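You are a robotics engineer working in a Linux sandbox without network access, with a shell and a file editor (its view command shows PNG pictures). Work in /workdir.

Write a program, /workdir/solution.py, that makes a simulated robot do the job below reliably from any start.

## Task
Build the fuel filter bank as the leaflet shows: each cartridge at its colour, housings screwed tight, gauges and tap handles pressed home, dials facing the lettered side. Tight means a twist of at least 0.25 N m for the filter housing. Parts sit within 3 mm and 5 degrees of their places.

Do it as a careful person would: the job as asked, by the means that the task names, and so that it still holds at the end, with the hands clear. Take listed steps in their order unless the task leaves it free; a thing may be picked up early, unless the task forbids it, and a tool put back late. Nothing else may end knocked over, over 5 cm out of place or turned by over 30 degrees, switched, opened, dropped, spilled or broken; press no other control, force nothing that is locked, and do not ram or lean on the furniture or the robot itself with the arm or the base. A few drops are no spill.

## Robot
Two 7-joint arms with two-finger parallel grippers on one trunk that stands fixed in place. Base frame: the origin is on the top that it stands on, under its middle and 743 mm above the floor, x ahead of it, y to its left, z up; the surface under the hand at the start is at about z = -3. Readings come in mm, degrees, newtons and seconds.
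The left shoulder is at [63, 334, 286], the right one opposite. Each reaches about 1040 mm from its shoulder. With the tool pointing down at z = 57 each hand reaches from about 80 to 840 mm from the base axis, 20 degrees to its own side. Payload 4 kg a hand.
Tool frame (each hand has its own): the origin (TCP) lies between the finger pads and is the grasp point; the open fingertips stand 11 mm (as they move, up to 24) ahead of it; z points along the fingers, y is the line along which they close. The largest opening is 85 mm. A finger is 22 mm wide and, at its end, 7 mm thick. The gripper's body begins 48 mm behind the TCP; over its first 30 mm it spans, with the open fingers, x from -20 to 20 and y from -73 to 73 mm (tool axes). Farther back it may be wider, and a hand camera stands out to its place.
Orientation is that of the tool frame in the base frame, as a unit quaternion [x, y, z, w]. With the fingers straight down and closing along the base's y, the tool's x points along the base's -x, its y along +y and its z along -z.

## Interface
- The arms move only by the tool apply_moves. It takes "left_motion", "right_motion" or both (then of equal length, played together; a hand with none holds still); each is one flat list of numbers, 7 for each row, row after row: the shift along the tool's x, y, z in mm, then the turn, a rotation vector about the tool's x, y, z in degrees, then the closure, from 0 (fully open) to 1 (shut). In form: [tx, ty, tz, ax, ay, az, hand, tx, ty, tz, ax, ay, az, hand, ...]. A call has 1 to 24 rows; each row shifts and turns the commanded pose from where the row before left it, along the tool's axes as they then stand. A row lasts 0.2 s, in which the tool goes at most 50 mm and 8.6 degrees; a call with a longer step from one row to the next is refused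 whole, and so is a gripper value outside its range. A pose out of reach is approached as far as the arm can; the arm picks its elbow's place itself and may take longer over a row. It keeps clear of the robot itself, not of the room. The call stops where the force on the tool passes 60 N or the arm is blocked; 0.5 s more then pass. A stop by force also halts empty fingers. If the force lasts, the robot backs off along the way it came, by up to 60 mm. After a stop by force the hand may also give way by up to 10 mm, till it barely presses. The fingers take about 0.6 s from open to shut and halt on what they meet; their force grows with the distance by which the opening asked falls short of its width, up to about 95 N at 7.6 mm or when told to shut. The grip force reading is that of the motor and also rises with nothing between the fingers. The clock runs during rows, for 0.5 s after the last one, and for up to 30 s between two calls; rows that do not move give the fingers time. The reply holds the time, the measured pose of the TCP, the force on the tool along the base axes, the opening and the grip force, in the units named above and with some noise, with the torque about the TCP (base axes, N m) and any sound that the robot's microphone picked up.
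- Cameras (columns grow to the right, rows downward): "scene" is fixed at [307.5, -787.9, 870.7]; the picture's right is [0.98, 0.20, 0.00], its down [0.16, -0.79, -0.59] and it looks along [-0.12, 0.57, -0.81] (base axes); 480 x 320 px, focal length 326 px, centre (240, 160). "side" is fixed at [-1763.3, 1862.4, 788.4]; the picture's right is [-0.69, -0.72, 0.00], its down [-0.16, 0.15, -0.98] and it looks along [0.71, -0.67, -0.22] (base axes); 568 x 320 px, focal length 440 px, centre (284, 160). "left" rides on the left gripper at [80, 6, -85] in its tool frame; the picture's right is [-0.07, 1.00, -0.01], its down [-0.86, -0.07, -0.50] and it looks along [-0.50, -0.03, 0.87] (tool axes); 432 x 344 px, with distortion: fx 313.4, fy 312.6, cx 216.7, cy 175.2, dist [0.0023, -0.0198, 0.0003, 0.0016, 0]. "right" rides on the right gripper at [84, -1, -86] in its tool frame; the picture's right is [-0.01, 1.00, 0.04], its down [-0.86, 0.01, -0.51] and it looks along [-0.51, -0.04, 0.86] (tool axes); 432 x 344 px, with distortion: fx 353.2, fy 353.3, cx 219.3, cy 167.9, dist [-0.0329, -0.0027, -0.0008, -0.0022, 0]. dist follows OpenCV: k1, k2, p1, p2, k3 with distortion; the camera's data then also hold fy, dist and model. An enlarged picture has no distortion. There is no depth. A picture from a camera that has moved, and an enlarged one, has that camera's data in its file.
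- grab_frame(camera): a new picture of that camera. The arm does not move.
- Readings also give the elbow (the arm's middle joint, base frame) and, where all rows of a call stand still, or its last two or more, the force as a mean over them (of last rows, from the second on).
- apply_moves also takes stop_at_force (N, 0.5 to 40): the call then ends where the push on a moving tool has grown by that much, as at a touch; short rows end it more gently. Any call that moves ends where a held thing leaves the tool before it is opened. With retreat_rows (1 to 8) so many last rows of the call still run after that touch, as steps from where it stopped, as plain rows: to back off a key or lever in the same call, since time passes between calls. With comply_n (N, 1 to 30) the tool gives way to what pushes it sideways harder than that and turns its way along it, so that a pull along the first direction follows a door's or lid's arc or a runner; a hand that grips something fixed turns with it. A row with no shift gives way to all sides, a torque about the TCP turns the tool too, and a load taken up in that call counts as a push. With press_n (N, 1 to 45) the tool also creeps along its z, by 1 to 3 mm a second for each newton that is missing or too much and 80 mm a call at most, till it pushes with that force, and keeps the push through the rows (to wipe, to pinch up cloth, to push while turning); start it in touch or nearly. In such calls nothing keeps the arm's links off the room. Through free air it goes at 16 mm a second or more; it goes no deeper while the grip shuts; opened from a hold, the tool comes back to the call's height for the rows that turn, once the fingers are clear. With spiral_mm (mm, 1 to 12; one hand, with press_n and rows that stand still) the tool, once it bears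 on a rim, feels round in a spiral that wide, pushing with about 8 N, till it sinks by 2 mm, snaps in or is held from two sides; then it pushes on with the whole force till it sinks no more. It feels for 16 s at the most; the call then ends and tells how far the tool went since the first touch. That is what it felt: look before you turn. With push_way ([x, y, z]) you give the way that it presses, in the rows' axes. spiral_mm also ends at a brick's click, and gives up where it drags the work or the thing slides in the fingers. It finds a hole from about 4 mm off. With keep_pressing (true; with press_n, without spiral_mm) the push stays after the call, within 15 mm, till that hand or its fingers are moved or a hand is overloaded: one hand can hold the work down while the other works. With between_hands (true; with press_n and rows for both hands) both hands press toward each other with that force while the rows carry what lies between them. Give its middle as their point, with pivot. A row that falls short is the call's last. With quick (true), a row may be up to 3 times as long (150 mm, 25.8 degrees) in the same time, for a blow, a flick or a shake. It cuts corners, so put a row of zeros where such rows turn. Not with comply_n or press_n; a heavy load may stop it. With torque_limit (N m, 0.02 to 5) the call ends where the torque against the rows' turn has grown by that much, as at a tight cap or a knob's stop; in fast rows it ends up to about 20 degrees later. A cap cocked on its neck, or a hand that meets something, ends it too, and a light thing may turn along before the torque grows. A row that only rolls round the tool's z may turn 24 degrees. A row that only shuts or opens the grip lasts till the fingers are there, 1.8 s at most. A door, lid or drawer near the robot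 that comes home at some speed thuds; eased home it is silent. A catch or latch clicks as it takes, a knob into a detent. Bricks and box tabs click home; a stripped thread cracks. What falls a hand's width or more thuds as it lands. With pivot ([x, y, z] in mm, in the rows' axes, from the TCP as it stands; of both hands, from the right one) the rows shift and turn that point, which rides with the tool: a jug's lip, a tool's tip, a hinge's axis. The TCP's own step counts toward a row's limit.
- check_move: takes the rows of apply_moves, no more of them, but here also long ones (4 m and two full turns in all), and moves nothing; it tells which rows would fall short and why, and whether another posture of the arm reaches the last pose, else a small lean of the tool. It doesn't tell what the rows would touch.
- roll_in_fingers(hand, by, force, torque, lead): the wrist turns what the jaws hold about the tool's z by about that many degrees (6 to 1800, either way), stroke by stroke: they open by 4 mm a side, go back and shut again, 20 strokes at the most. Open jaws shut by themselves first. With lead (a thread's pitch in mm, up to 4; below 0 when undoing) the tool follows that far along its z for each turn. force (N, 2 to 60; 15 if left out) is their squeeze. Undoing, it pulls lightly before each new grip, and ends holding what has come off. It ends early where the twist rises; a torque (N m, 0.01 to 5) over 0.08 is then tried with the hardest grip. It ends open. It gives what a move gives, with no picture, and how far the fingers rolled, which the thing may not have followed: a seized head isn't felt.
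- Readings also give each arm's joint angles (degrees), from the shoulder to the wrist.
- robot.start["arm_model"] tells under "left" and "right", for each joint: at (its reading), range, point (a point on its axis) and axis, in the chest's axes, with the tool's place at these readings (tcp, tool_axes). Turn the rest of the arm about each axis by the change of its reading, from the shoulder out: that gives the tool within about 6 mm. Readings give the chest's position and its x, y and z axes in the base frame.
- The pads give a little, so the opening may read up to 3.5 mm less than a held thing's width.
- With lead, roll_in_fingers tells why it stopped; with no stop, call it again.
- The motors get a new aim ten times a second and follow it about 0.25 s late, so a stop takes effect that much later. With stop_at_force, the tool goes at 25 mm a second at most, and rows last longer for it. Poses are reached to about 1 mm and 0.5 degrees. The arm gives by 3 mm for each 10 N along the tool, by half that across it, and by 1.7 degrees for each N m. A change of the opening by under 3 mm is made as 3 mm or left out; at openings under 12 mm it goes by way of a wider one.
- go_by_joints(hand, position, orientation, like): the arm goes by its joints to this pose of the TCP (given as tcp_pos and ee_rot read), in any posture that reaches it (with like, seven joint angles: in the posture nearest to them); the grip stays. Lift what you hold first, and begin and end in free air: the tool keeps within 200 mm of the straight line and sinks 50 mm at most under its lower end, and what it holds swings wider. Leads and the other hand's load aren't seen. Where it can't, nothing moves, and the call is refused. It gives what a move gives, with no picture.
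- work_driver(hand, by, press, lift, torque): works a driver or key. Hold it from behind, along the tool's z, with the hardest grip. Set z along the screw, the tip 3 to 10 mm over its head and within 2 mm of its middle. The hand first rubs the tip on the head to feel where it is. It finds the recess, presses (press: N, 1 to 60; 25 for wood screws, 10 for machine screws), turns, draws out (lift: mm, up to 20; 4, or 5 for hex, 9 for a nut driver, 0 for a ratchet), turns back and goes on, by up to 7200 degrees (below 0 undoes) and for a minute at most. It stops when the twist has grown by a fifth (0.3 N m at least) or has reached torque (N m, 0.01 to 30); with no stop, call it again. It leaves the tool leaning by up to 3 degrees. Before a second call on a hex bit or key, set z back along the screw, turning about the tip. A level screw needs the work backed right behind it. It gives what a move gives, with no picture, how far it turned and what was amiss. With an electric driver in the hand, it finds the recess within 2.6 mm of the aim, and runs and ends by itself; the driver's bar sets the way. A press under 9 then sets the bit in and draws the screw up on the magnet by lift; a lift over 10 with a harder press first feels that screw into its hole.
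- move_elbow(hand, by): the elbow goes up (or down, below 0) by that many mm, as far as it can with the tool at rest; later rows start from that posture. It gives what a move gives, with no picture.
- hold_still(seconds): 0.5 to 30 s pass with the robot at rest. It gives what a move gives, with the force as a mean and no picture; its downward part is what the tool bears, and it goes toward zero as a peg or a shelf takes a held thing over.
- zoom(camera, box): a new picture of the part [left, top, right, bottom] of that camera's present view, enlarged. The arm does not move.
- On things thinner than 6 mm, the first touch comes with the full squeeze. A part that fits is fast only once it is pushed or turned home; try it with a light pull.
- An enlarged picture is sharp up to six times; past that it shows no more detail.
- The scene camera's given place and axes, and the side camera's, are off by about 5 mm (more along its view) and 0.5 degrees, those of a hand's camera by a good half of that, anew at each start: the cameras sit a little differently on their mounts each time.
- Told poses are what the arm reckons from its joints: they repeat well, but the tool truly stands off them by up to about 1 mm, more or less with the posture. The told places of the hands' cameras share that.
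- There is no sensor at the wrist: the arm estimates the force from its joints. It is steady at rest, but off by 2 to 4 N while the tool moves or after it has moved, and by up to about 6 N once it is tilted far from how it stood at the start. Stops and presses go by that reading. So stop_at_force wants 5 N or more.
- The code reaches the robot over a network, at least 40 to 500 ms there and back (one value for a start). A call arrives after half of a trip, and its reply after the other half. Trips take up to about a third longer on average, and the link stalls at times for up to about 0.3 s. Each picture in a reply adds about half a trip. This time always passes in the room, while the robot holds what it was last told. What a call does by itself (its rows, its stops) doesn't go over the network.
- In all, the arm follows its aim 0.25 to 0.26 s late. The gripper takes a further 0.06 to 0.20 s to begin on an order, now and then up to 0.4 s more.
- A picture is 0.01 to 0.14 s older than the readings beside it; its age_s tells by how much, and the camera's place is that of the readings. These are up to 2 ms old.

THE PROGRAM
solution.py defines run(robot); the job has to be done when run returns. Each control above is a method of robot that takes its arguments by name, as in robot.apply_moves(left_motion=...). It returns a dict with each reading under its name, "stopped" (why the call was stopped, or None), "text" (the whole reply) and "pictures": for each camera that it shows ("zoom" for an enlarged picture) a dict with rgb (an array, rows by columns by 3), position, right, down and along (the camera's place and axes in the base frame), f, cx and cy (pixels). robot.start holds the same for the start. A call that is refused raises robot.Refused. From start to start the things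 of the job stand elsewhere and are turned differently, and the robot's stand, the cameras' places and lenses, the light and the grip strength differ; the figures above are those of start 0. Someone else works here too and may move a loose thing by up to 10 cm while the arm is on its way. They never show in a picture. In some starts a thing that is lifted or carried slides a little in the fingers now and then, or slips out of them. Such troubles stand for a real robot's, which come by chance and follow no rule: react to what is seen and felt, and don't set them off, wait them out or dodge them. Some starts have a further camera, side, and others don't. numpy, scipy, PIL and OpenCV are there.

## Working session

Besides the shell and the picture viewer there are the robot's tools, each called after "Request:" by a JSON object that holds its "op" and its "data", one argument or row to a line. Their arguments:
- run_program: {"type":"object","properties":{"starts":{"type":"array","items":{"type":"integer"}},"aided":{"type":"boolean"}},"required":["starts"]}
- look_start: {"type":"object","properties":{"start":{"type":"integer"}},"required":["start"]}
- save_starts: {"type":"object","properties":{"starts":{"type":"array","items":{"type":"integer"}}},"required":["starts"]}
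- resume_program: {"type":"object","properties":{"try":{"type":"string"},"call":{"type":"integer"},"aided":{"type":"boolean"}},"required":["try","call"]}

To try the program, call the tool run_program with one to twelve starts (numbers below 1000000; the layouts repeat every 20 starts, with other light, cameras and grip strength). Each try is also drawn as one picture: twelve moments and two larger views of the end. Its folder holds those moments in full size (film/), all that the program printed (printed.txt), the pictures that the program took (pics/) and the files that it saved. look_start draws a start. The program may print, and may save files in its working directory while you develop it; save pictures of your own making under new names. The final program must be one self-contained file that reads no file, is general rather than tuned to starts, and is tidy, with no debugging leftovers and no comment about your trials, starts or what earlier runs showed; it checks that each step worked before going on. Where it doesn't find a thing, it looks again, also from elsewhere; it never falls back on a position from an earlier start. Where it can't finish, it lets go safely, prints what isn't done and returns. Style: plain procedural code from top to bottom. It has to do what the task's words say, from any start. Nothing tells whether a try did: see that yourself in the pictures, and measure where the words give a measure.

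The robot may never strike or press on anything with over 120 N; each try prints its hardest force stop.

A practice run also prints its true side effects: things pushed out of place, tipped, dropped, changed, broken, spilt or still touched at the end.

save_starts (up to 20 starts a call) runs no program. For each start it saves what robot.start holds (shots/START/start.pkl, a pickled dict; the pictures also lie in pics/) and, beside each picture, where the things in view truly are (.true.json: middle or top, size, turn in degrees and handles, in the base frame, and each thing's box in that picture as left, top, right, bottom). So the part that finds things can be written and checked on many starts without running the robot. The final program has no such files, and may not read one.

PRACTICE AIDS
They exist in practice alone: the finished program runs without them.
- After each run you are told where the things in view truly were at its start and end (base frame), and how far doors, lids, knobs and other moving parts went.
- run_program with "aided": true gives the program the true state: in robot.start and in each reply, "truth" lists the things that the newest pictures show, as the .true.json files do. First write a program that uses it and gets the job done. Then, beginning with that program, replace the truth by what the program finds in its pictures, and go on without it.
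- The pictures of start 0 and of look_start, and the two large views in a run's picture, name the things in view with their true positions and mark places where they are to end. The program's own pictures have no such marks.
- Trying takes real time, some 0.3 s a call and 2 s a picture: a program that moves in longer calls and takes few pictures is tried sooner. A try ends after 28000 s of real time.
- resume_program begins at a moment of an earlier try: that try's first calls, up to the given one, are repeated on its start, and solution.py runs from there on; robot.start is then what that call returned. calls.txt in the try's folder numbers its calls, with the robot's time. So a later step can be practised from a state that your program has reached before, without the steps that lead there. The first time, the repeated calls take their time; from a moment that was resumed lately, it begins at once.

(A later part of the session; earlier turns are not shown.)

```bash
cd /workdir && ls && wc -l src/*.py solution.py && ls runs | tail -12
```

```text
__pycache__
dev
pics
runs
shots
solution.py
src
start0
v
   151 src/p0_geom.py
   141 src/p1_shapes.py
   131 src/p2_fit.py
   399 src/p3_move.py
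   136 src/p4a_scan.py
   269 src/p4b_find.py
   232 src/p4c_survey.py
   243 src/p5_plan.py
   493 src/p6_hand.py
   127 src/p7_job.py
  2242 solution.py
  4564 total
052_start650006
052_start90419
053_start17
055_start31337
056_start180
056_start182
056_start183
056_start186
056_start188
056_start191
056_start197
056_start199
```

```bash
cd /workdir && diff -r /tmp/src_050 src | head -300
```

```text
diff -r /tmp/src_050/p1_shapes.py src/p1_shapes.py
55c55,56
< # The robot's fixed parts: the foot, bracket and pole of its head, and the columns of the arms.
---
> # The robot's fixed parts: the foot, bracket and pole of its head, and the columns of the arms. Some of these
> # solids include padding, which the hands stay out of, but in which a part may lie and be seen.
57c58
< STAND = ([rod(57, -10, 90), block((-10, 0, 105), (100, 37, 27)),
---
> STAND = ([rod(57, -10, 90), dict(block((-10, 0, 105), (100, 37, 27)), padding=8),
59,60c60,64
<          + [rod(57, -10, 335, shift(*at[:2])) for at in SHOULDERS.values()]
<          + [block((*at[:2], -4), (54, 54, 8)) for at in SHOULDERS.values()])
---
>          + [dict(rod(57, -40, 335, shift(*at[:2])), padding=11) for at in SHOULDERS.values()])
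> 
> 
> def unpadded(solids):
>     return [dict(solid, half=solid["half"] - solid.get("padding", 0), padding=0) for solid in solids]
diff -r /tmp/src_050/p3_move.py src/p3_move.py
356c356
<     for solid in placed(view["arms"] + list(solids), eye):
---
>     for solid in placed(view["arms"] + unpadded(solids), eye):
382c382,385
<         if angles is None or any(hides(s, target[None], eye, 15)[0] for s in STAND + arm_shape(hand, angles)[:1]):
---
>         if angles is None:
>             continue
>         if any(hides(solid, target[None], eye, min(15, distance(solid, target) - 1))[0]
>                for solid in unpadded(STAND) + arm_shape(hand, angles)[:1]):
diff -r /tmp/src_050/p4b_find.py src/p4b_find.py
233c233
<     solids = [solid for solid in obstacles() if all(solid is not peg for peg in W["tray"][6:9])]
---
>     solids = unpadded(solid for solid in obstacles() if all(solid is not peg for peg in W["tray"][6:9]))
diff -r /tmp/src_050/p5_plan.py src/p5_plan.py
218a219,243
> def drag_plan(part):
>     """How leaning fingertips can pinch a part just as it lies and draw it out to more room, or None."""
>     corners, points, solids, options = corners_of(shape_of(part)), skin(shape_of(part)), beside(part), []
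>     foot, room = shift(*middle_of(part)[:2], corners[:, 2].min() + 1), clearance(points, solids, 40)
>     for spin, length in itertools.product(range(0, 360, 10), (30, 50, 70)):
>         track = foot @ turn(z=spin)
>         across = apply(inv(track), corners)[:, 1]
>         hold = {"width": 0.7 * np.ptp(across), "open": np.ptp(across) + 8}
>         rooms = [clearance(points + step * track[:3, 0], solids, 40) for step in range(10, length + 1, 10)]
>         if hold["open"] > FULL_OPENING or min(rooms) < min(room, 2) or rooms[-1] < room + 10:
>             continue
>         for overlap, tilt in itertools.product((14, 10, 7, 4, 2), (-12, -26, -33, 47, 55)):
>             grip = (shift(21.8 * np.cos(np.radians(tilt)) - overlap, (across.min() + across.max()) / 2)
>                     @ turn(z=180 * (tilt < 0)) @ on_corner(tilt, hold["width"]))
>             poses = [track @ shift(step) @ grip for step in (0, length / 2, length)]
>             repeats = sum(norm(turn_of(inv(poses[0]) @ tried)) < 20 for tried in part["tried"])
>             options.append((hold["open"] + 30 * repeats - 5 * overlap - rooms[-1], hold, poses))
>     for _, hold, poses in sorted(options, key=lambda option: option[0]):
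>         if all(hand_clearance(pose, hold, solids) > 0.5 for pose in poses):
>             for hand in HANDS:
>                 angles = posture_for(hand, [poses[0] @ shift(z=-APPROACH), *poses, poses[-1] @ shift(z=-APPROACH)])
>                 if angles is not None:
>                     return {"part": part, "hand": hand, "hold": hold, "poses": poses, "angles": angles}
>     return None
> 
diff -r /tmp/src_050/p6_hand.py src/p6_hand.py
171a172,188
> def drag_out(plan):
>     """Draws a part along the bench. It may turn in the pinch, so it has to be looked for afterwards."""
>     part, hand, hold, poses = plan["part"], plan["hand"], plan["hold"], plan["poses"]
>     part["tried"].append(poses[0])
>     wait_at(hand, plan["angles"], hold, poses)
>     feel_to(hand, poses[0])
>     for width in np.arange(hold["open"] - 8, 6, -3.5):
>         if not is_holding(hand):
>             set_opening(hand, width)
>     if not feel_to(hand, shift(z=2) @ W["aim"][hand]):
>         feel_to(hand, shift(z=2) @ poses[-1])
>     part["pose"] = tool(hand) @ inv(poses[0]) @ part["pose"]
>     forget(part)
>     set_opening(hand, hold["open"])
>     glide_freely(hand, tool(hand) @ shift(z=-APPROACH), 15)
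> 
> 
diff -r /tmp/src_050/p7_job.py src/p7_job.py
62a63,65
>         plan = nearness(part) == 0 and drag_plan(part)
>         if plan:
>             return drag_out(plan)
```

```bash
cd /workdir && cat src/p0_geom.py src/p1_shapes.py src/p3_move.py
```

```text
"""Builds the fuel filter bank: seal rings, core tubes, cartridges, end plugs, housings, tap handles, gauges.

Lengths are in mm, angles in degrees, poses are 4 x 4 matrices in the base frame.
"""
import contextlib
import functools
import itertools

import cv2
import numpy as np
from scipy.spatial.transform import Rotation

HANDS = ("left", "right")
OTHER = {"left": "right", "right": "left"}
UP = np.array([0.0, 0.0, 1.0])

# What is known about the robot and the bench; run() fills it.
W = {}


# ---------------------------------------------------------------- poses

def shift(x=0.0, y=0.0, z=0.0):
    pose = np.eye(4)
    pose[:3, 3] = x, y, z
    return pose


def turn(x=0.0, y=0.0, z=0.0):
    """The pose that turns by a rotation vector."""
    pose = np.eye(4)
    pose[:3, :3] = cv2.Rodrigues(np.radians([float(x), float(y), float(z)]))[0]
    return pose


def magnify(scale):
    return np.diag([scale, scale, scale, 1.0])


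def turn_of(pose):
    """The rotation vector of a pose."""
    return np.degrees(Rotation.from_matrix(pose[:3, :3]).as_rotvec())


def inv(pose):
    return np.linalg.inv(pose)


def apply(pose, points):
    return np.asarray(points, float) @ pose[:3, :3].T + pose[:3, 3]


def norm(vectors):
    return np.linalg.norm(vectors, axis=-1)


def unit(vectors):
    return vectors / np.maximum(norm(vectors), 1e-9)[..., None]


def heading(vector):
    return np.degrees(np.arctan2(vector[1], vector[0]))


def frame(origin, z, x):
    """The pose at origin with this z axis and its x axis as near to x as can be."""
    z = unit(np.asarray(z, float))
    y = unit(np.cross(z, x))
    pose = shift(*origin)
    pose[:3, :3] = np.column_stack([np.cross(y, z), y, z])
    return pose


def six(values):
    return shift(*values[:3]) @ turn(*values[3:6])


def nudge(pose, values, about):
    """The pose, shifted and turned about a point by six values in the outer frame's axes."""
    return shift(*about) @ six(values) @ shift(*-np.asarray(about)) @ pose


def apart(a, b):
    """By how many mm or degrees two poses differ, whichever is more."""
    return max(norm(a[:3, 3] - b[:3, 3]), norm(turn_of(inv(a) @ b)))


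def blend(a, b, share):
    pose = a @ turn(*turn_of(inv(a) @ b) * share)
    pose[:3, 3] += (b[:3, 3] - a[:3, 3]) * share
    return pose


# ---------------------------------------------------------------- solids
# A shape is a list of convex solids. Each has corners, which give its outline in a picture,
# and a box or cylinder round them, which serves for distances and for what it hides.

def block(centre, half, pose=np.eye(4)):
    corners = np.array(list(itertools.product((-1, 1), repeat=3))) * half
    return {"pose": pose @ shift(*centre), "half": np.array(half, float), "round": False, "corners": corners}


def lathe(profile, pose=np.eye(4)):
    """A turned solid from (z, radius) pairs; a single pair makes a flat rim."""
    z, r = np.array(profile, float).T
    middle = (z.min() + z.max()) / 2
    a = np.radians(np.arange(0, 360, 7.5))
    corners = np.vstack([np.column_stack([q * np.cos(a), q * np.sin(a), 0 * a + h - middle]) for h, q in zip(z, r)])
    return {"pose": pose @ shift(z=middle), "half": np.array([r.max(), r.max(), z.max() - middle]),
            "round": True, "corners": corners}


def rod(radius, low, high, pose=np.eye(4)):
    return lathe([(low, radius), (high, radius)], pose)


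def placed(shape, pose):
    return [dict(solid, pose=pose @ solid["pose"]) for solid in shape]


def scaled(shape, scale):
    return [dict(solid, pose=shift(*solid["pose"][:3, 3] * (scale - 1)) @ solid["pose"],
                 half=solid["half"] * scale, corners=solid["corners"] * scale) for solid in shape]


def corners_of(shape):
    return np.vstack([apply(solid["pose"], solid["corners"]) for solid in shape])


def distance(solid, points):
    """Signed distance of points from a solid."""
    local = (points - solid["pose"][:3, 3]) @ solid["pose"][:3, :3]
    over = np.abs(local) - solid["half"]
    if solid["round"]:
        over = np.stack([norm(local[..., :2]) - solid["half"][0], over[..., 2]], -1)
    return norm(np.maximum(over, 0)) + np.minimum(over.max(-1), 0)


def hides(solid, points, eye, margin=0.0):
    """Whether the solid stands between each point and the eye."""
    start = (points - solid["pose"][:3, 3]) @ solid["pose"][:3, :3]
    way = (eye - points) @ solid["pose"][:3, :3] + 1e-9
    half = solid["half"] + margin
    low, high = np.sort([(-half - start) / way, (half - start) / way], axis=0)
    if solid["round"]:
        a, b = (way[:, :2] ** 2).sum(1), (way[:, :2] * start[:, :2]).sum(1)
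        root = np.sqrt(np.maximum(b * b - a * ((start[:, :2] ** 2).sum(1) - half[0] ** 2), 0))
        low[:, 0], high[:, 0] = (-b - root) / a, (-b + root) / a
    return np.minimum(high.min(1), 1) > np.maximum(low.max(1), 0.002)


# ---------------------------------------------------------------- the things of the job, at scale 1
# A part's frame has its origin under its foot and z up, as it sits on the bank. The bank's frame lies in the
# middle of its top face, with x from IN to OUT and y away from the lettered side.

def rounded_bar(centre, half, radius):
    bar = block(centre, half)
    ways = unit(np.array([w for w in itertools.product((0, 1, 2), repeat=3) if max(w) == 2], float))
    bar["corners"] = np.vstack([(bar["half"] - radius + radius * ways) * side for side in np.sign(bar["corners"])])
    return bar


SHAPES = {
    "ring": [rod(24.5, 0, 3.6), lathe([(3.6, 19.85)])],
    "tube": [lathe([(0, 7.9), (0.8, 8.5), (64.7, 8.5), (65.5, 7.9)]), lathe([(65.5, 6.05)]), lathe([(0, 6.05)])],
    "cartridge": [rod(16.35, 0, 65.5), lathe([(65.5, 8.9)]), lathe([(0, 8.9)])],
    "plug": [lathe([(0, 4.4), (2, 5.8), (11.2, 5.8)]), rod(15.3, 11.2, 14.9),
             lathe([(14.9, 7), (24.3, 7), (25.3, 6)])],
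    "housing": [rod(24, 0, 16.2), rod(23.3, 16.2, 78.5), rod(24, 78.5, 91),
                lathe([(91, 23.3), (94.5, 23.3), (97.4, 22.1), (98.6, 19.2)])],
    "handle": [block((0, 0, 6.65), (7.5, 7.5, 6.65)), rounded_bar((0, 0, 19.1), (21.25, 7.25, 6), 3.45),
               block((0, 0, 0), (4.8, 4.8, 0))],
    "gauge": [lathe([(0, 3.35), (2.05, 4.6), (13.7, 4.6)]), rod(7.9, 13.7, 23.3),
              lathe([(-9.1, 18.3), (-8.7, 19.45), (8.1, 19.45), (8.7, 18.85)], shift(z=41.7) @ turn(x=90))],
}

STATIONS = [shift(76.35 * i) for i in (-1, 0, 1)]
TAPS = [shift(133.2 * i, -24.2) for i in (-1, 1)]
SOCKETS = [shift(133.2 * i, 24.2) for i in (-1, 1)]
BANK_HEIGHT, BOSS_HEIGHT, TAP_HEIGHT, SOCKET_HEIGHT = 33.6, 14.1, 10.3, 14.9

BANK_PLATES = [block((0, 0, -31.5), (163.4, 54, 2.1)), block((0, 0, -0.5), (152.3, 43.5, 0.5))]
FITTINGS = (BANK_PLATES[:1]
            + [lathe([(BOSS_HEIGHT, 5.65), (31.6, 5.65), (33, 3.95)], at) for at in STATIONS]
            + [rod(9.75, 0, SOCKET_HEIGHT, at) for at in SOCKETS]
            + [rod(9.9, 0, TAP_HEIGHT, at) for at in TAPS]
            + [block((0, 0, 16.55), (2.9, 2.9, 6.25), at) for at in TAPS])
BANK_EDGES = (FITTINGS + BANK_PLATES[1:]
              + [lathe([rim], at) for at in STATIONS for rim in ((BOSS_HEIGHT, 17.95), (33, 3.95))])
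BANK = ([block((0, 0, -15), (152.3, 43.5, 15))] + FITTINGS + [rod(7, -176, 176, shift(z=-15) @ turn(y=90))]
        + [rod(19.2, 0, BOSS_HEIGHT, at) for at in STATIONS])

# The tray's frame lies in the middle of its top, with the ring rails toward -y.
TRAY_HEIGHT, RAIL_HEIGHT = 8.8, 7.9
TRAY = ([block((0, 0, -TRAY_HEIGHT / 2), (106.5, 116, TRAY_HEIGHT / 2))]
        + [rod(9.7, 0, 14.6, shift(70.7 * i, -26.2)) for i in (-1, 0, 1)]
        + [rod(9.5, 0, 16.6, shift(37.8 * i, 32.2)) for i in (-1, 1)]
        + [rod(5.7, 0, 17, shift(70.7 * i, 93.7)) for i in (-1, 0, 1)]
        + [block((70.7 * i + 11.5 * j, -85.7, RAIL_HEIGHT / 2), (2.6, 29.6, RAIL_HEIGHT / 2))
           for i in (-1, 0, 1) for j in (-1, 1)])

# The leaflet's frame lies on the bench under the middle of its lower edge, and it leans back toward +y.
LEAFLET_WIDTH = 390.0
LEAFLET = [block((0, 141, -10), (199, 141, 10), turn(x=60)), block((0, 110, 50), (199, 50, 50))]

# The robot's fixed parts: the foot, bracket and pole of its head, and the columns of the arms. Some of these
# solids include padding, which the hands stay out of, but in which a part may lie and be seen.
SHOULDERS = {"left": np.array([60.0, 330.0, 286.0]), "right": np.array([60.0, -330.0, 286.0])}
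STAND = ([rod(57, -10, 90), dict(block((-10, 0, 105), (100, 37, 27)), padding=8),
          rod(27, 0, 1100, frame((3, 0, 105), (-0.22, -0.02, 1), (1, 0, 0)))]
         + [dict(rod(57, -40, 335, shift(*at[:2])), padding=11) for at in SHOULDERS.values()])


def unpadded(solids):
    return [dict(solid, half=solid["half"] - solid.get("padding", 0), padding=0) for solid in solids]


# ---------------------------------------------------------------- the hand, in the tool's frame

FULL_OPENING = 85.2


def tip_reach(width):
    """How far the fingertips stand ahead of the TCP: the fingers swing forward as they shut."""
    return np.sqrt(57.15 ** 2 - (width / 2 - 5.5) ** 2) - 32.5


def hand_shape(width):
    tip, gap = tip_reach(width), width / 2
    shape = [rod(38, -310, -100), block((0, 0, -75), (20, 42, 27)), block((-45, 0, -102), (12, 18, 19)),
             block((65, 0, -112), (32, 8, 16)), block((86, 0, -97), (18, 20, 19)), block((55, 0, -155), (26, 47, 14))]
    for side in (-1, 1):
        shape += [block((0, side * (gap + 3.4), tip - 20), (11, 3.4, 18)),
                  block((0, side * (gap + 3.4), tip - 2), (8.5, 3.4, 2)),
                  block((0, side * (gap + 10), tip - 23), (8, 3.4, 16.5)),
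                  block((0, side * (gap + 16), tip - 50), (19.5, 16, 12)),
                  block((0, side * (gap / 5 + 45), tip - 82), (14, 20, 22))]
    return shape


def pad_edges():
    """The outlines of the fully open pads, and the seams between their rubber and metal."""
    a = np.radians(np.arange(0, 91, 15))
    face = [(side * x, z) for side in (-1, 1)
            for x, z in [(10.9, -25.7), *zip(6.3 + 4.6 * np.cos(a), 6.4 + 4.6 * np.sin(a))]]
    edges = []
    for side in (-1, 1):
        for corners in ([(x, side * y, z) for x, z in face for y in (42.6, 49.26)],
                        [(10.9, side * 44.18, z) for z in (-24.7, 7)]):
            edges.append(dict(block((0, 0, 0), (0, 0, 0)), corners=np.array(corners)))
    return edges


def skin(shape):
    """Points spread over the surface of a shape."""
    points = []
    for solid in shape:
        half = solid["half"]
        mesh = np.array(list(itertools.product(
            *[np.linspace(-1, 1, 2 + int(2 * h / np.clip(half.min() + 4, 8, 20))) for h in half])))
        mesh = mesh[np.abs(mesh).max(1) == 1]
        if solid["round"]:
            mesh[:, :2] = unit(mesh[:, :2]) * np.abs(mesh[:, :2]).max(1)[:, None]
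        points.append(apply(solid["pose"], mesh * half))
    return np.vstack(points)


@functools.cache
def hand_skin(width):
    return skin(hand_shape(width))


def clearance(points, solids, limit):
    """The least distance between the points and the solids, counted up to limit."""
    if not solids:
        return limit
    poses, halves = np.array([s["pose"] for s in solids]), np.array([s["half"] for s in solids])
    extents = (np.abs(poses[:, :3, :3]) * halves[:, None]).sum(2)
    gaps = np.maximum(points.min(0) - poses[:, :3, 3], poses[:, :3, 3] - points.max(0)) - extents
    return min([limit] + [distance(solids[i], points).min() for i in np.flatnonzero(gaps.max(1) < limit)])


def shape_of(part, pose=None):
    return placed(W["shapes"][part["kind"]], part["pose"] if pose is None else pose)


def obstacles(but=None):
    """All that stands on the bench, except one part and what the hands hold."""
    parts = [p for p in W["parts"] if p is not but and all(p is not held for held in W["held"].values())]
    return STAND + W["fixtures"] + W["tray"] + [solid for part in parts for solid in shape_of(part)]


# ---------------------------------------------------------------- the arms' geometry

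UPPER_ARM, FOREARM, WRIST_TO_TCP, LINK_RADIUS = 420.8, 314.3, 309.6, 50.0
JOINT_MARGINS = np.array([8, 6, 8, 2.5, 8, 5, 6])

# Joints 2 to 6 of an arm that is drawn in.
TUCKED, UPRIGHT = (-20.0, 0, 105, 0, 90), (0.0, 0, 92, 0, 88)


def forward(hand, angles):
    """The tool's pose, and a point and the direction of each joint's axis."""
    model = W["robot"].start["arm_model"][hand]
    pose, points, axes = shift(*W["robot"].start["chest position"]), [], []
    for point, axis, angle in zip(np.array(model["point"]), np.array(model["axis"]), angles - np.array(model["at"])):
        points.append(apply(pose, point))
        axes.append(pose[:3, :3] @ axis)
        step = turn(*axis * angle)
        step[:3, 3] = point - step[:3, :3] @ point
        pose = pose @ step
    return pose @ frame(model["tcp"], model["tool_axes"][2], model["tool_axes"][0]), np.array(points), np.array(axes)


def within_limits(hand, angles, share=1.0):
    low, high = np.array(W["robot"].start["arm_model"][hand]["range"]).T
    return bool(np.all((angles > low + share * JOINT_MARGINS) & (angles < high - share * JOINT_MARGINS)))


def reach_from(hand, angles, pose):
    """The joint angles that the arm comes to when it goes from these to the pose, or None."""
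    for _ in range(25):
        now, points, axes = forward(hand, angles)
        miss = np.r_[pose[:3, 3] - now[:3, 3], 300 * np.radians(turn_of(pose @ inv(now)))]
        if norm(miss) < 0.3:
            return angles if within_limits(hand, angles) else None
        slope = np.vstack([np.cross(axes, now[:3, 3] - points).T, 300 * axes.T])
        change = np.degrees(slope.T @ np.linalg.solve(slope @ slope.T + 25 * np.eye(6), miss))
        angles = angles + change * min(1, 12 / np.abs(change).max())
    return None


def rough_postures(hand, pose):
    """Joint angles that about reach the pose with the elbow up, the easiest first."""
    span = pose[:3, 3] - WRIST_TO_TCP * pose[:3, 2] - SHOULDERS[hand]
    if not 240 < norm(span) < UPPER_ARM + FOREARM - 12:
        return []
    side = 1 if hand == "left" else -1
    out = (UPPER_ARM ** 2 - FOREARM ** 2 + span @ span) / (2 * norm(span))
    found = []
    for swivel, lean, flip in itertools.product(range(-60, 61, 12), (1, -1), (1, -1)):
        elbow = apply(frame((0, 0, 0), span, UP) @ turn(z=swivel), (np.sqrt(UPPER_ARM ** 2 - out ** 2), 0, out))
        angles, axes = [], np.eye(4)
        for limb, sign in ((unit(elbow), lean), (unit(span - elbow), 1), (pose[:3, 2], flip)):
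            local = limb @ axes[:3, :3]
            angles += [heading(sign * local), sign * np.degrees(np.arccos(np.clip(local[2], -1, 1)))]
            axes = axes @ turn(z=angles[-2]) @ turn(y=angles[-1])
        angles = np.array(angles + [heading(-pose[:3, 0] @ axes[:3, :3])]) * (-side, 1, side, 1, side, 1, side)
        if within_limits(hand, angles, 0.0):
            cramped = max(0, 25 - abs(angles[5])) + 12 * (flip < 0) + max(0, abs(angles[6]) - 150)
            found.append((abs(swivel) + 0.3 * (abs(angles[2]) + abs(angles[4])) + 2 * cramped, angles))
    return [angles for _, angles in sorted(found, key=lambda item: item[0])]


def link_points(hand, angles):
    """Points along the middle of the upper arm and the forearm."""
    points = forward(hand, angles)[1]
    return np.vstack([np.linspace(points[1], points[3], 9)[3:], np.linspace(points[3], points[5], 7)[1:]])


def link(a, b):
    return rod(LINK_RADIUS, -45, norm(b - a) + 45, frame(a, b - a, (0.6, 0.8, 0.01)))


def arm_shape(hand, angles):
    """The upper arm, the forearm, the hand and what it holds."""
    pose, points, _ = forward(hand, angles)
    links = [link(points[1], points[3]), link(points[3], points[5])]
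    return links + placed(hand_shape(opening(hand)) + load_shape(hand), pose)


def load_shape(hand):
    part = W["held"][hand]
    return shape_of(part, part["in_hand"]) if part else []


def arm_clearance(hand, angles, tool_points, solids, limit):
    """How far the arm, with these points riding on its tool, stays from the solids and the bench."""
    points = apply(forward(hand, angles)[0], tool_points)
    return min(clearance(points, solids, limit), points[:, 2].min() - W["bench"],
               clearance(link_points(hand, angles), solids, limit + LINK_RADIUS) - LINK_RADIUS)


def folds_onto_itself(hand, angles, gap=12):
    pose, points, _ = forward(hand, angles)
    return clearance(apply(pose, hand_skin(60)), [link(points[1], points[3])], gap) < gap


def posture_for(hand, poses, solids=()):
    """Joint angles for the first pose from which straight moves reach all the others, or None."""
    solids = STAND + W["fixtures"] + list(solids)
    for angles in rough_postures(hand, poses[0])[:6]:
        chain = []
        for pose in poses:
            angles = reach_from(hand, angles, pose)
            if angles is None or clearance(link_points(hand, angles), solids, 99) < LINK_RADIUS + 25:
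                break
            if folds_onto_itself(hand, angles, 20):
                break
            chain.append(angles)
        else:
            return chain[0]
    return None


# ---------------------------------------------------------------- moving

STILL = np.zeros(6)


class Setback(Exception):
    """A step did not work out."""


class Refusal(Setback):
    """The robot would not do a call."""


def require(condition, trouble):
    if not condition:
        raise Setback(trouble)


def call(control, **arguments):
    try:
        reply = getattr(W["robot"], control)(**arguments)
    except W["robot"].Refused as refusal:
        raise Refusal(str(refusal)) from None
    W["now"] = {**W["now"], **reply}
    W["snapped"] = W["snapped"] or "snap" in reply["text"]
    return reply


def tool(hand):
    pose = shift(*W["now"][hand + "_tcp_pos"])
    pose[:3, :3] = Rotation.from_quat(W["now"][hand + "_ee_rot"]).as_matrix()
    return pose


def joints(hand):
    return np.array(W["now"][hand + "_joint angles"], float)


def opening(hand):
    return W["now"][hand + "_gripper_width"]


def is_holding(hand):
    """Whether something keeps the fingers wider than they were told to be."""
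    return opening(hand) > FULL_OPENING * (1 - W["closure"][hand]) + 0.7


def play(hand, steps, **options):
    """Plays rows of shift and turn with the grip as it was last set."""
    rows = [float(value) for step in steps for value in (*step, W["closure"][hand])]
    return call("apply_moves", **{hand + "_motion": rows}, **options)


def set_opening(hand, width):
    closure = float(np.clip(1 - width / FULL_OPENING, 0, 1))
    if abs(closure - W["closure"][hand]) > 0.01:
        W["closure"][hand] = closure
        play(hand, [STILL])


def glide(hand, pose, pace=30.0, spin=7.0, **options):
    """Moves the tool straight, by at most pace mm and spin degrees a row. Tells why it was stopped, if it was."""
    start = W["aim"][hand]
    count = int(max(norm(pose[:3, 3] - start[:3, 3]) / pace, norm(turn_of(inv(start) @ pose)) / spin)) + 1
    way = [blend(start, pose, share) for share in np.linspace(0, 1, count + 1)]
    steps = [np.r_[(inv(a) @ b)[:3, 3], turn_of(inv(a) @ b)] for a, b in zip(way, way[1:])]
    for first in range(0, count, 24):
        stopped = play(hand, steps[first:first + 24], **options)["stopped"]
        if stopped:
            break
    W["aim"][hand] = tool(hand) if stopped else pose
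    return stopped


def glide_freely(hand, pose, pace=30.0, within=2.0):
    """Moves the tool through free air, and makes up for what it falls short."""
    for _ in range(3):
        stopped = glide(hand, pose, pace)
        require(not stopped, f"the {hand} arm was stopped ({stopped})")
        if within < 2:
            pause()
        miss = inv(pose) @ tool(hand)
        if max(norm(miss[:3, 3]), norm(turn_of(miss))) < within:
            return
        require(norm(W["now"][hand + "_ft_force"]) < 14, f"the {hand} hand touches something")
        W["aim"][hand] = blend(pose, tool(hand), 1 if norm(miss[:3, 3]) > 2 else 0.7)
    require(norm(miss[:3, 3]) < 3, f"the {hand} hand did not get there")


def settle(hand, pose):
    glide_freely(hand, pose, 15, within=0.6)


def feel_to(hand, pose, pace=5.0):
    """Moves the tool slowly, till it is there or touches something. Tells whether it touched."""
    return bool(glide(hand, pose, pace, stop_at_force=8))


def sunk(hand, depth):
    """The arm's aim, set so far below the height at which the tool stands."""
    return shift(z=tool(hand)[2, 3] - depth - W["aim"][hand][2, 3]) @ W["aim"][hand]


def press(hand, newtons, **options):
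    """Pushes straight down. The arm's aim then lies below the tool by as much as the arm gives."""
    if newtons > 35:
        press(hand, newtons - 20)
    reply = play(hand, [STILL] * 6, press_n=newtons, push_way=(-tool(hand)[2, :3]).tolist(), **options)
    W["aim"][hand] = tool(hand) if reply["stopped"] else sunk(hand, 0.4 * newtons)


def joint_steps(start, goal):
    return np.linspace(start, goal, 2 + int(np.abs(goal - start) @ (11, 11, 8, 9, 6, 6, 2) / 22))


def find_route(hand, goal, other_at=None):
    """Joint angles to pass through, so that the arm gets to the goal clear of everything; or None."""
    start = joints(hand)
    solids = obstacles() + arm_shape(OTHER[hand], joints(OTHER[hand]) if other_at is None else other_at)
    points = np.vstack([hand_skin(round(opening(hand)))] + [skin([solid]) for solid in load_shape(hand)])
    gaps = [arm_clearance(hand, end, points, solids, 32) for end in (start, goal)]
    if gaps[1] < 1:
        return None
    room = min(gaps) - 0.2 * abs(min(gaps)) - 0.5
    sides = []
    for end in (start, goal):
        pose = forward(hand, end)[0]
        near = [reach_from(hand, end, away) for away in (pose @ shift(z=-90), shift(z=130) @ pose)]
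        first = np.clip(end[0] - end[2], -160, 160)
        raised, tucked = np.r_[first, UPRIGHT[:3], end[4:]], np.r_[first, TUCKED, end[6]]
        sides.append([angles for angles in near if angles is not None] + [raised, tucked])
    stops = [start] + sides[0] + sides[1][::-1] + [goal]

    @functools.cache
    def is_free(a, b, gap):
        return all(arm_clearance(hand, angles, points, solids, 32) > gap and not folds_onto_itself(hand, angles)
                   for angles in joint_steps(stops[a], stops[b])[1:-1])

    routes = [(0, *between, len(stops) - 1) for count in range(len(stops) - 1)
              for between in itertools.combinations(range(1, len(stops) - 1), count)]
    routes.sort(key=lambda route: sum(norm(stops[a] - stops[b]) + 15 for a, b in zip(route, route[1:])))
    for gap, route in itertools.product((room, min(room, 12)), routes):
        if all(is_free(a, b, gap) for a, b in zip(route, route[1:])):
            return [stops[i] for i in route[1:]]
    return None


def go_leg(hand, goal, halvings=3):
    """Goes to these joint angles. A leg that the robot declines is halved, and a short one is made by rows."""
    pose = forward(hand, goal)[0]
    try:
        stopped = call("go_by_joints", hand=hand, position=pose[:3, 3].tolist(), like=goal.tolist(),
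                       orientation=Rotation.from_matrix(pose[:3, :3]).as_quat().tolist())["stopped"]
        W["aim"][hand] = tool(hand) if stopped else pose
    except Refusal:
        if halvings:
            go_leg(hand, (joints(hand) + goal) / 2, halvings - 1)
            return go_leg(hand, goal, halvings - 1)
        stopped = glide(hand, pose)
        if apart(tool(hand), pose) > 5:
            raise
    require(not stopped, f"the {hand} arm was stopped ({stopped})")


def swing(hand, goal):
    """Goes straight in joint space, in legs that are short enough to keep the tool near a straight line."""
    way = np.array([forward(hand, angles)[0][:3, 3] for angles in np.linspace(joints(hand), goal, 9)])
    bulge = max(norm(way - np.linspace(way[0], way[-1], 9)).max(), 4 * (way[[0, -1], 2].min() - way[:, 2].min()))
    for angles in np.linspace(joints(hand), goal, 2 + int(np.sqrt(bulge / 120)))[1:]:
        go_leg(hand, angles)


def follow(hand, route):
    """Takes the arm along a route. Tells whether there was one and the robot agreed to it."""
    try:
        for angles in route or ():
            swing(hand, angles)
    except Refusal:
        return False
    return bool(route)


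def parkings(hand, firsts=(-50, -90, -10, -130, 30)):
    return [np.r_[first, bends, joints(hand)[6]] for bends in (TUCKED, UPRIGHT) for first in firsts]


def make_room(hand, postures, wanted=80):
    """Tucks the other arm away if it is nearer than wanted to any of these postures of this one."""
    other = OTHER[hand]
    solids = [solid for angles in postures for solid in arm_shape(hand, angles)]

    def gap(angles):
        return arm_clearance(other, angles, hand_skin(round(opening(other))), solids, wanted)

    if not W["held"][other] and gap(joints(other)) < wanted:
        for goal in sorted(parkings(other), key=gap, reverse=True):
            if gap(goal) < gap(joints(other)) + 5 or follow(other, find_route(other, goal)):
                return


def travel(hand, goal, then=()):
    """Takes the arm to these joint angles, with room for the straight moves that follow. Tells whether it could."""
    ahead = [goal] + [angles for pose in then if (angles := reach_from(hand, goal, pose)) is not None]
    make_room(hand, ahead + list(np.linspace(joints(hand), goal, 6)[1:-1]))
    other, route = OTHER[hand], find_route(hand, goal)
    for parked in () if route or W["held"][other] else parkings(other):
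        if find_route(hand, goal, parked) and follow(other, find_route(other, parked)):
            return follow(hand, find_route(hand, goal, parked))
    return follow(hand, route)


# ---------------------------------------------------------------- looking

def tool_in_camera(hand):
    return inv(W["lens_error"][hand]) @ np.mean(W["mounts"][hand], axis=0)


def look(hand, points=None, margin=8.0):
    """A view from a hand's camera: all it sees, or enlarged round some points."""
    if points is None:
        picture = call("grab_frame", camera=hand)["pictures"][hand]
    else:
        lens = W["robot"].start["pictures"][hand]
        size = np.array(np.shape(lens["rgb"])[1::-1])
        local = apply(tool_in_camera(hand) @ inv(tool(hand)), points)
        uv = pixels({"centre": np.array([lens["cx"], lens["cy"]]), "f": lens["f"]}, local)
        half = np.ptp(uv, axis=0) / 2 + margin * lens["f"] / max(local[:, 2].min(), 50)
        half = size * np.clip((half / size).max(), 1 / 12, 1 / 2)
        middle = np.clip((uv.min(0) + uv.max(0)) / 2, half, size - half)
        box = [int(round(edge)) for edge in (*(middle - half), *(middle + half))]
        picture = call("zoom", camera=hand, box=box)["pictures"]["zoom"]
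    view = make_view(hand, picture)
    W["mounts"][hand].append(inv(view["told"]) @ tool(hand))
    view["fingers"] = hand_shape(opening(hand))[6:]
    view["arms"] = arm_shape(hand, joints(hand))[:1] + arm_shape(OTHER[hand], joints(OTHER[hand]))[:18]
    return view


def screens_in(view, solids=()):
    """The robot's own parts and some further solids, in the frame of the view's camera."""
    eye = inv(eye_of(view))
    screens = placed(view["fingers"], tool_in_camera(view["hand"]))
    for solid in placed(view["arms"] + unpadded(solids), eye):
        centre, radius = solid["pose"][:3, 3], norm(solid["half"])
        if centre[2] < 2 * radius or in_picture(view, pixels(view, centre), -1.5 * radius * view["f"] / centre[2]):
            screens.append(solid)
    return screens


def pause():
    call("hold_still", seconds=0.5)


def aim_camera(hand, target, away, leans=(0, 15, 30), spins=range(0, 360, 30), bearings=range(0, 360, 45)):
    """Points a hand's camera at the target from about so far away. Tells whether it could."""
    options = []
    for lean in leans:
        for bearing, spin in itertools.product(bearings if lean else (0,), spins):
            line = (turn(z=bearing) @ turn(y=lean))[:3, 2]
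            pose = frame(target + away * line, -line, turn(z=spin)[:3, 0]) @ tool_in_camera(hand)
            options.append((2 * abs(lean - leans[0]) + slant(pose) + 0.3 * norm(turn_of(inv(tool(hand)) @ pose)), pose))
    busy = arm_shape(OTHER[hand], joints(OTHER[hand])) if W["held"][OTHER[hand]] else []
    solids = obstacles() + busy
    for _, pose in sorted(options, key=lambda option: option[0]):
        eye = (pose @ inv(tool_in_camera(hand)))[:3, 3]
        if slant(pose) > 62 or clearance(apply(pose, hand_skin(85)), solids, 30) < 30:
            continue
        angles = posture_for(hand, [pose], busy)
        if angles is None:
            continue
        if any(hides(solid, target[None], eye, min(15, distance(solid, target) - 1))[0]
               for solid in unpadded(STAND) + arm_shape(hand, angles)[:1]):
            continue
        if not travel(hand, angles):
            break
        set_opening(hand, FULL_OPENING)
        pause()
        return True
    return False


def slant(pose):
    """How far the tool is from pointing straight down."""
    return np.degrees(np.arccos(np.clip(-pose[2, 2], -1, 1)))
```

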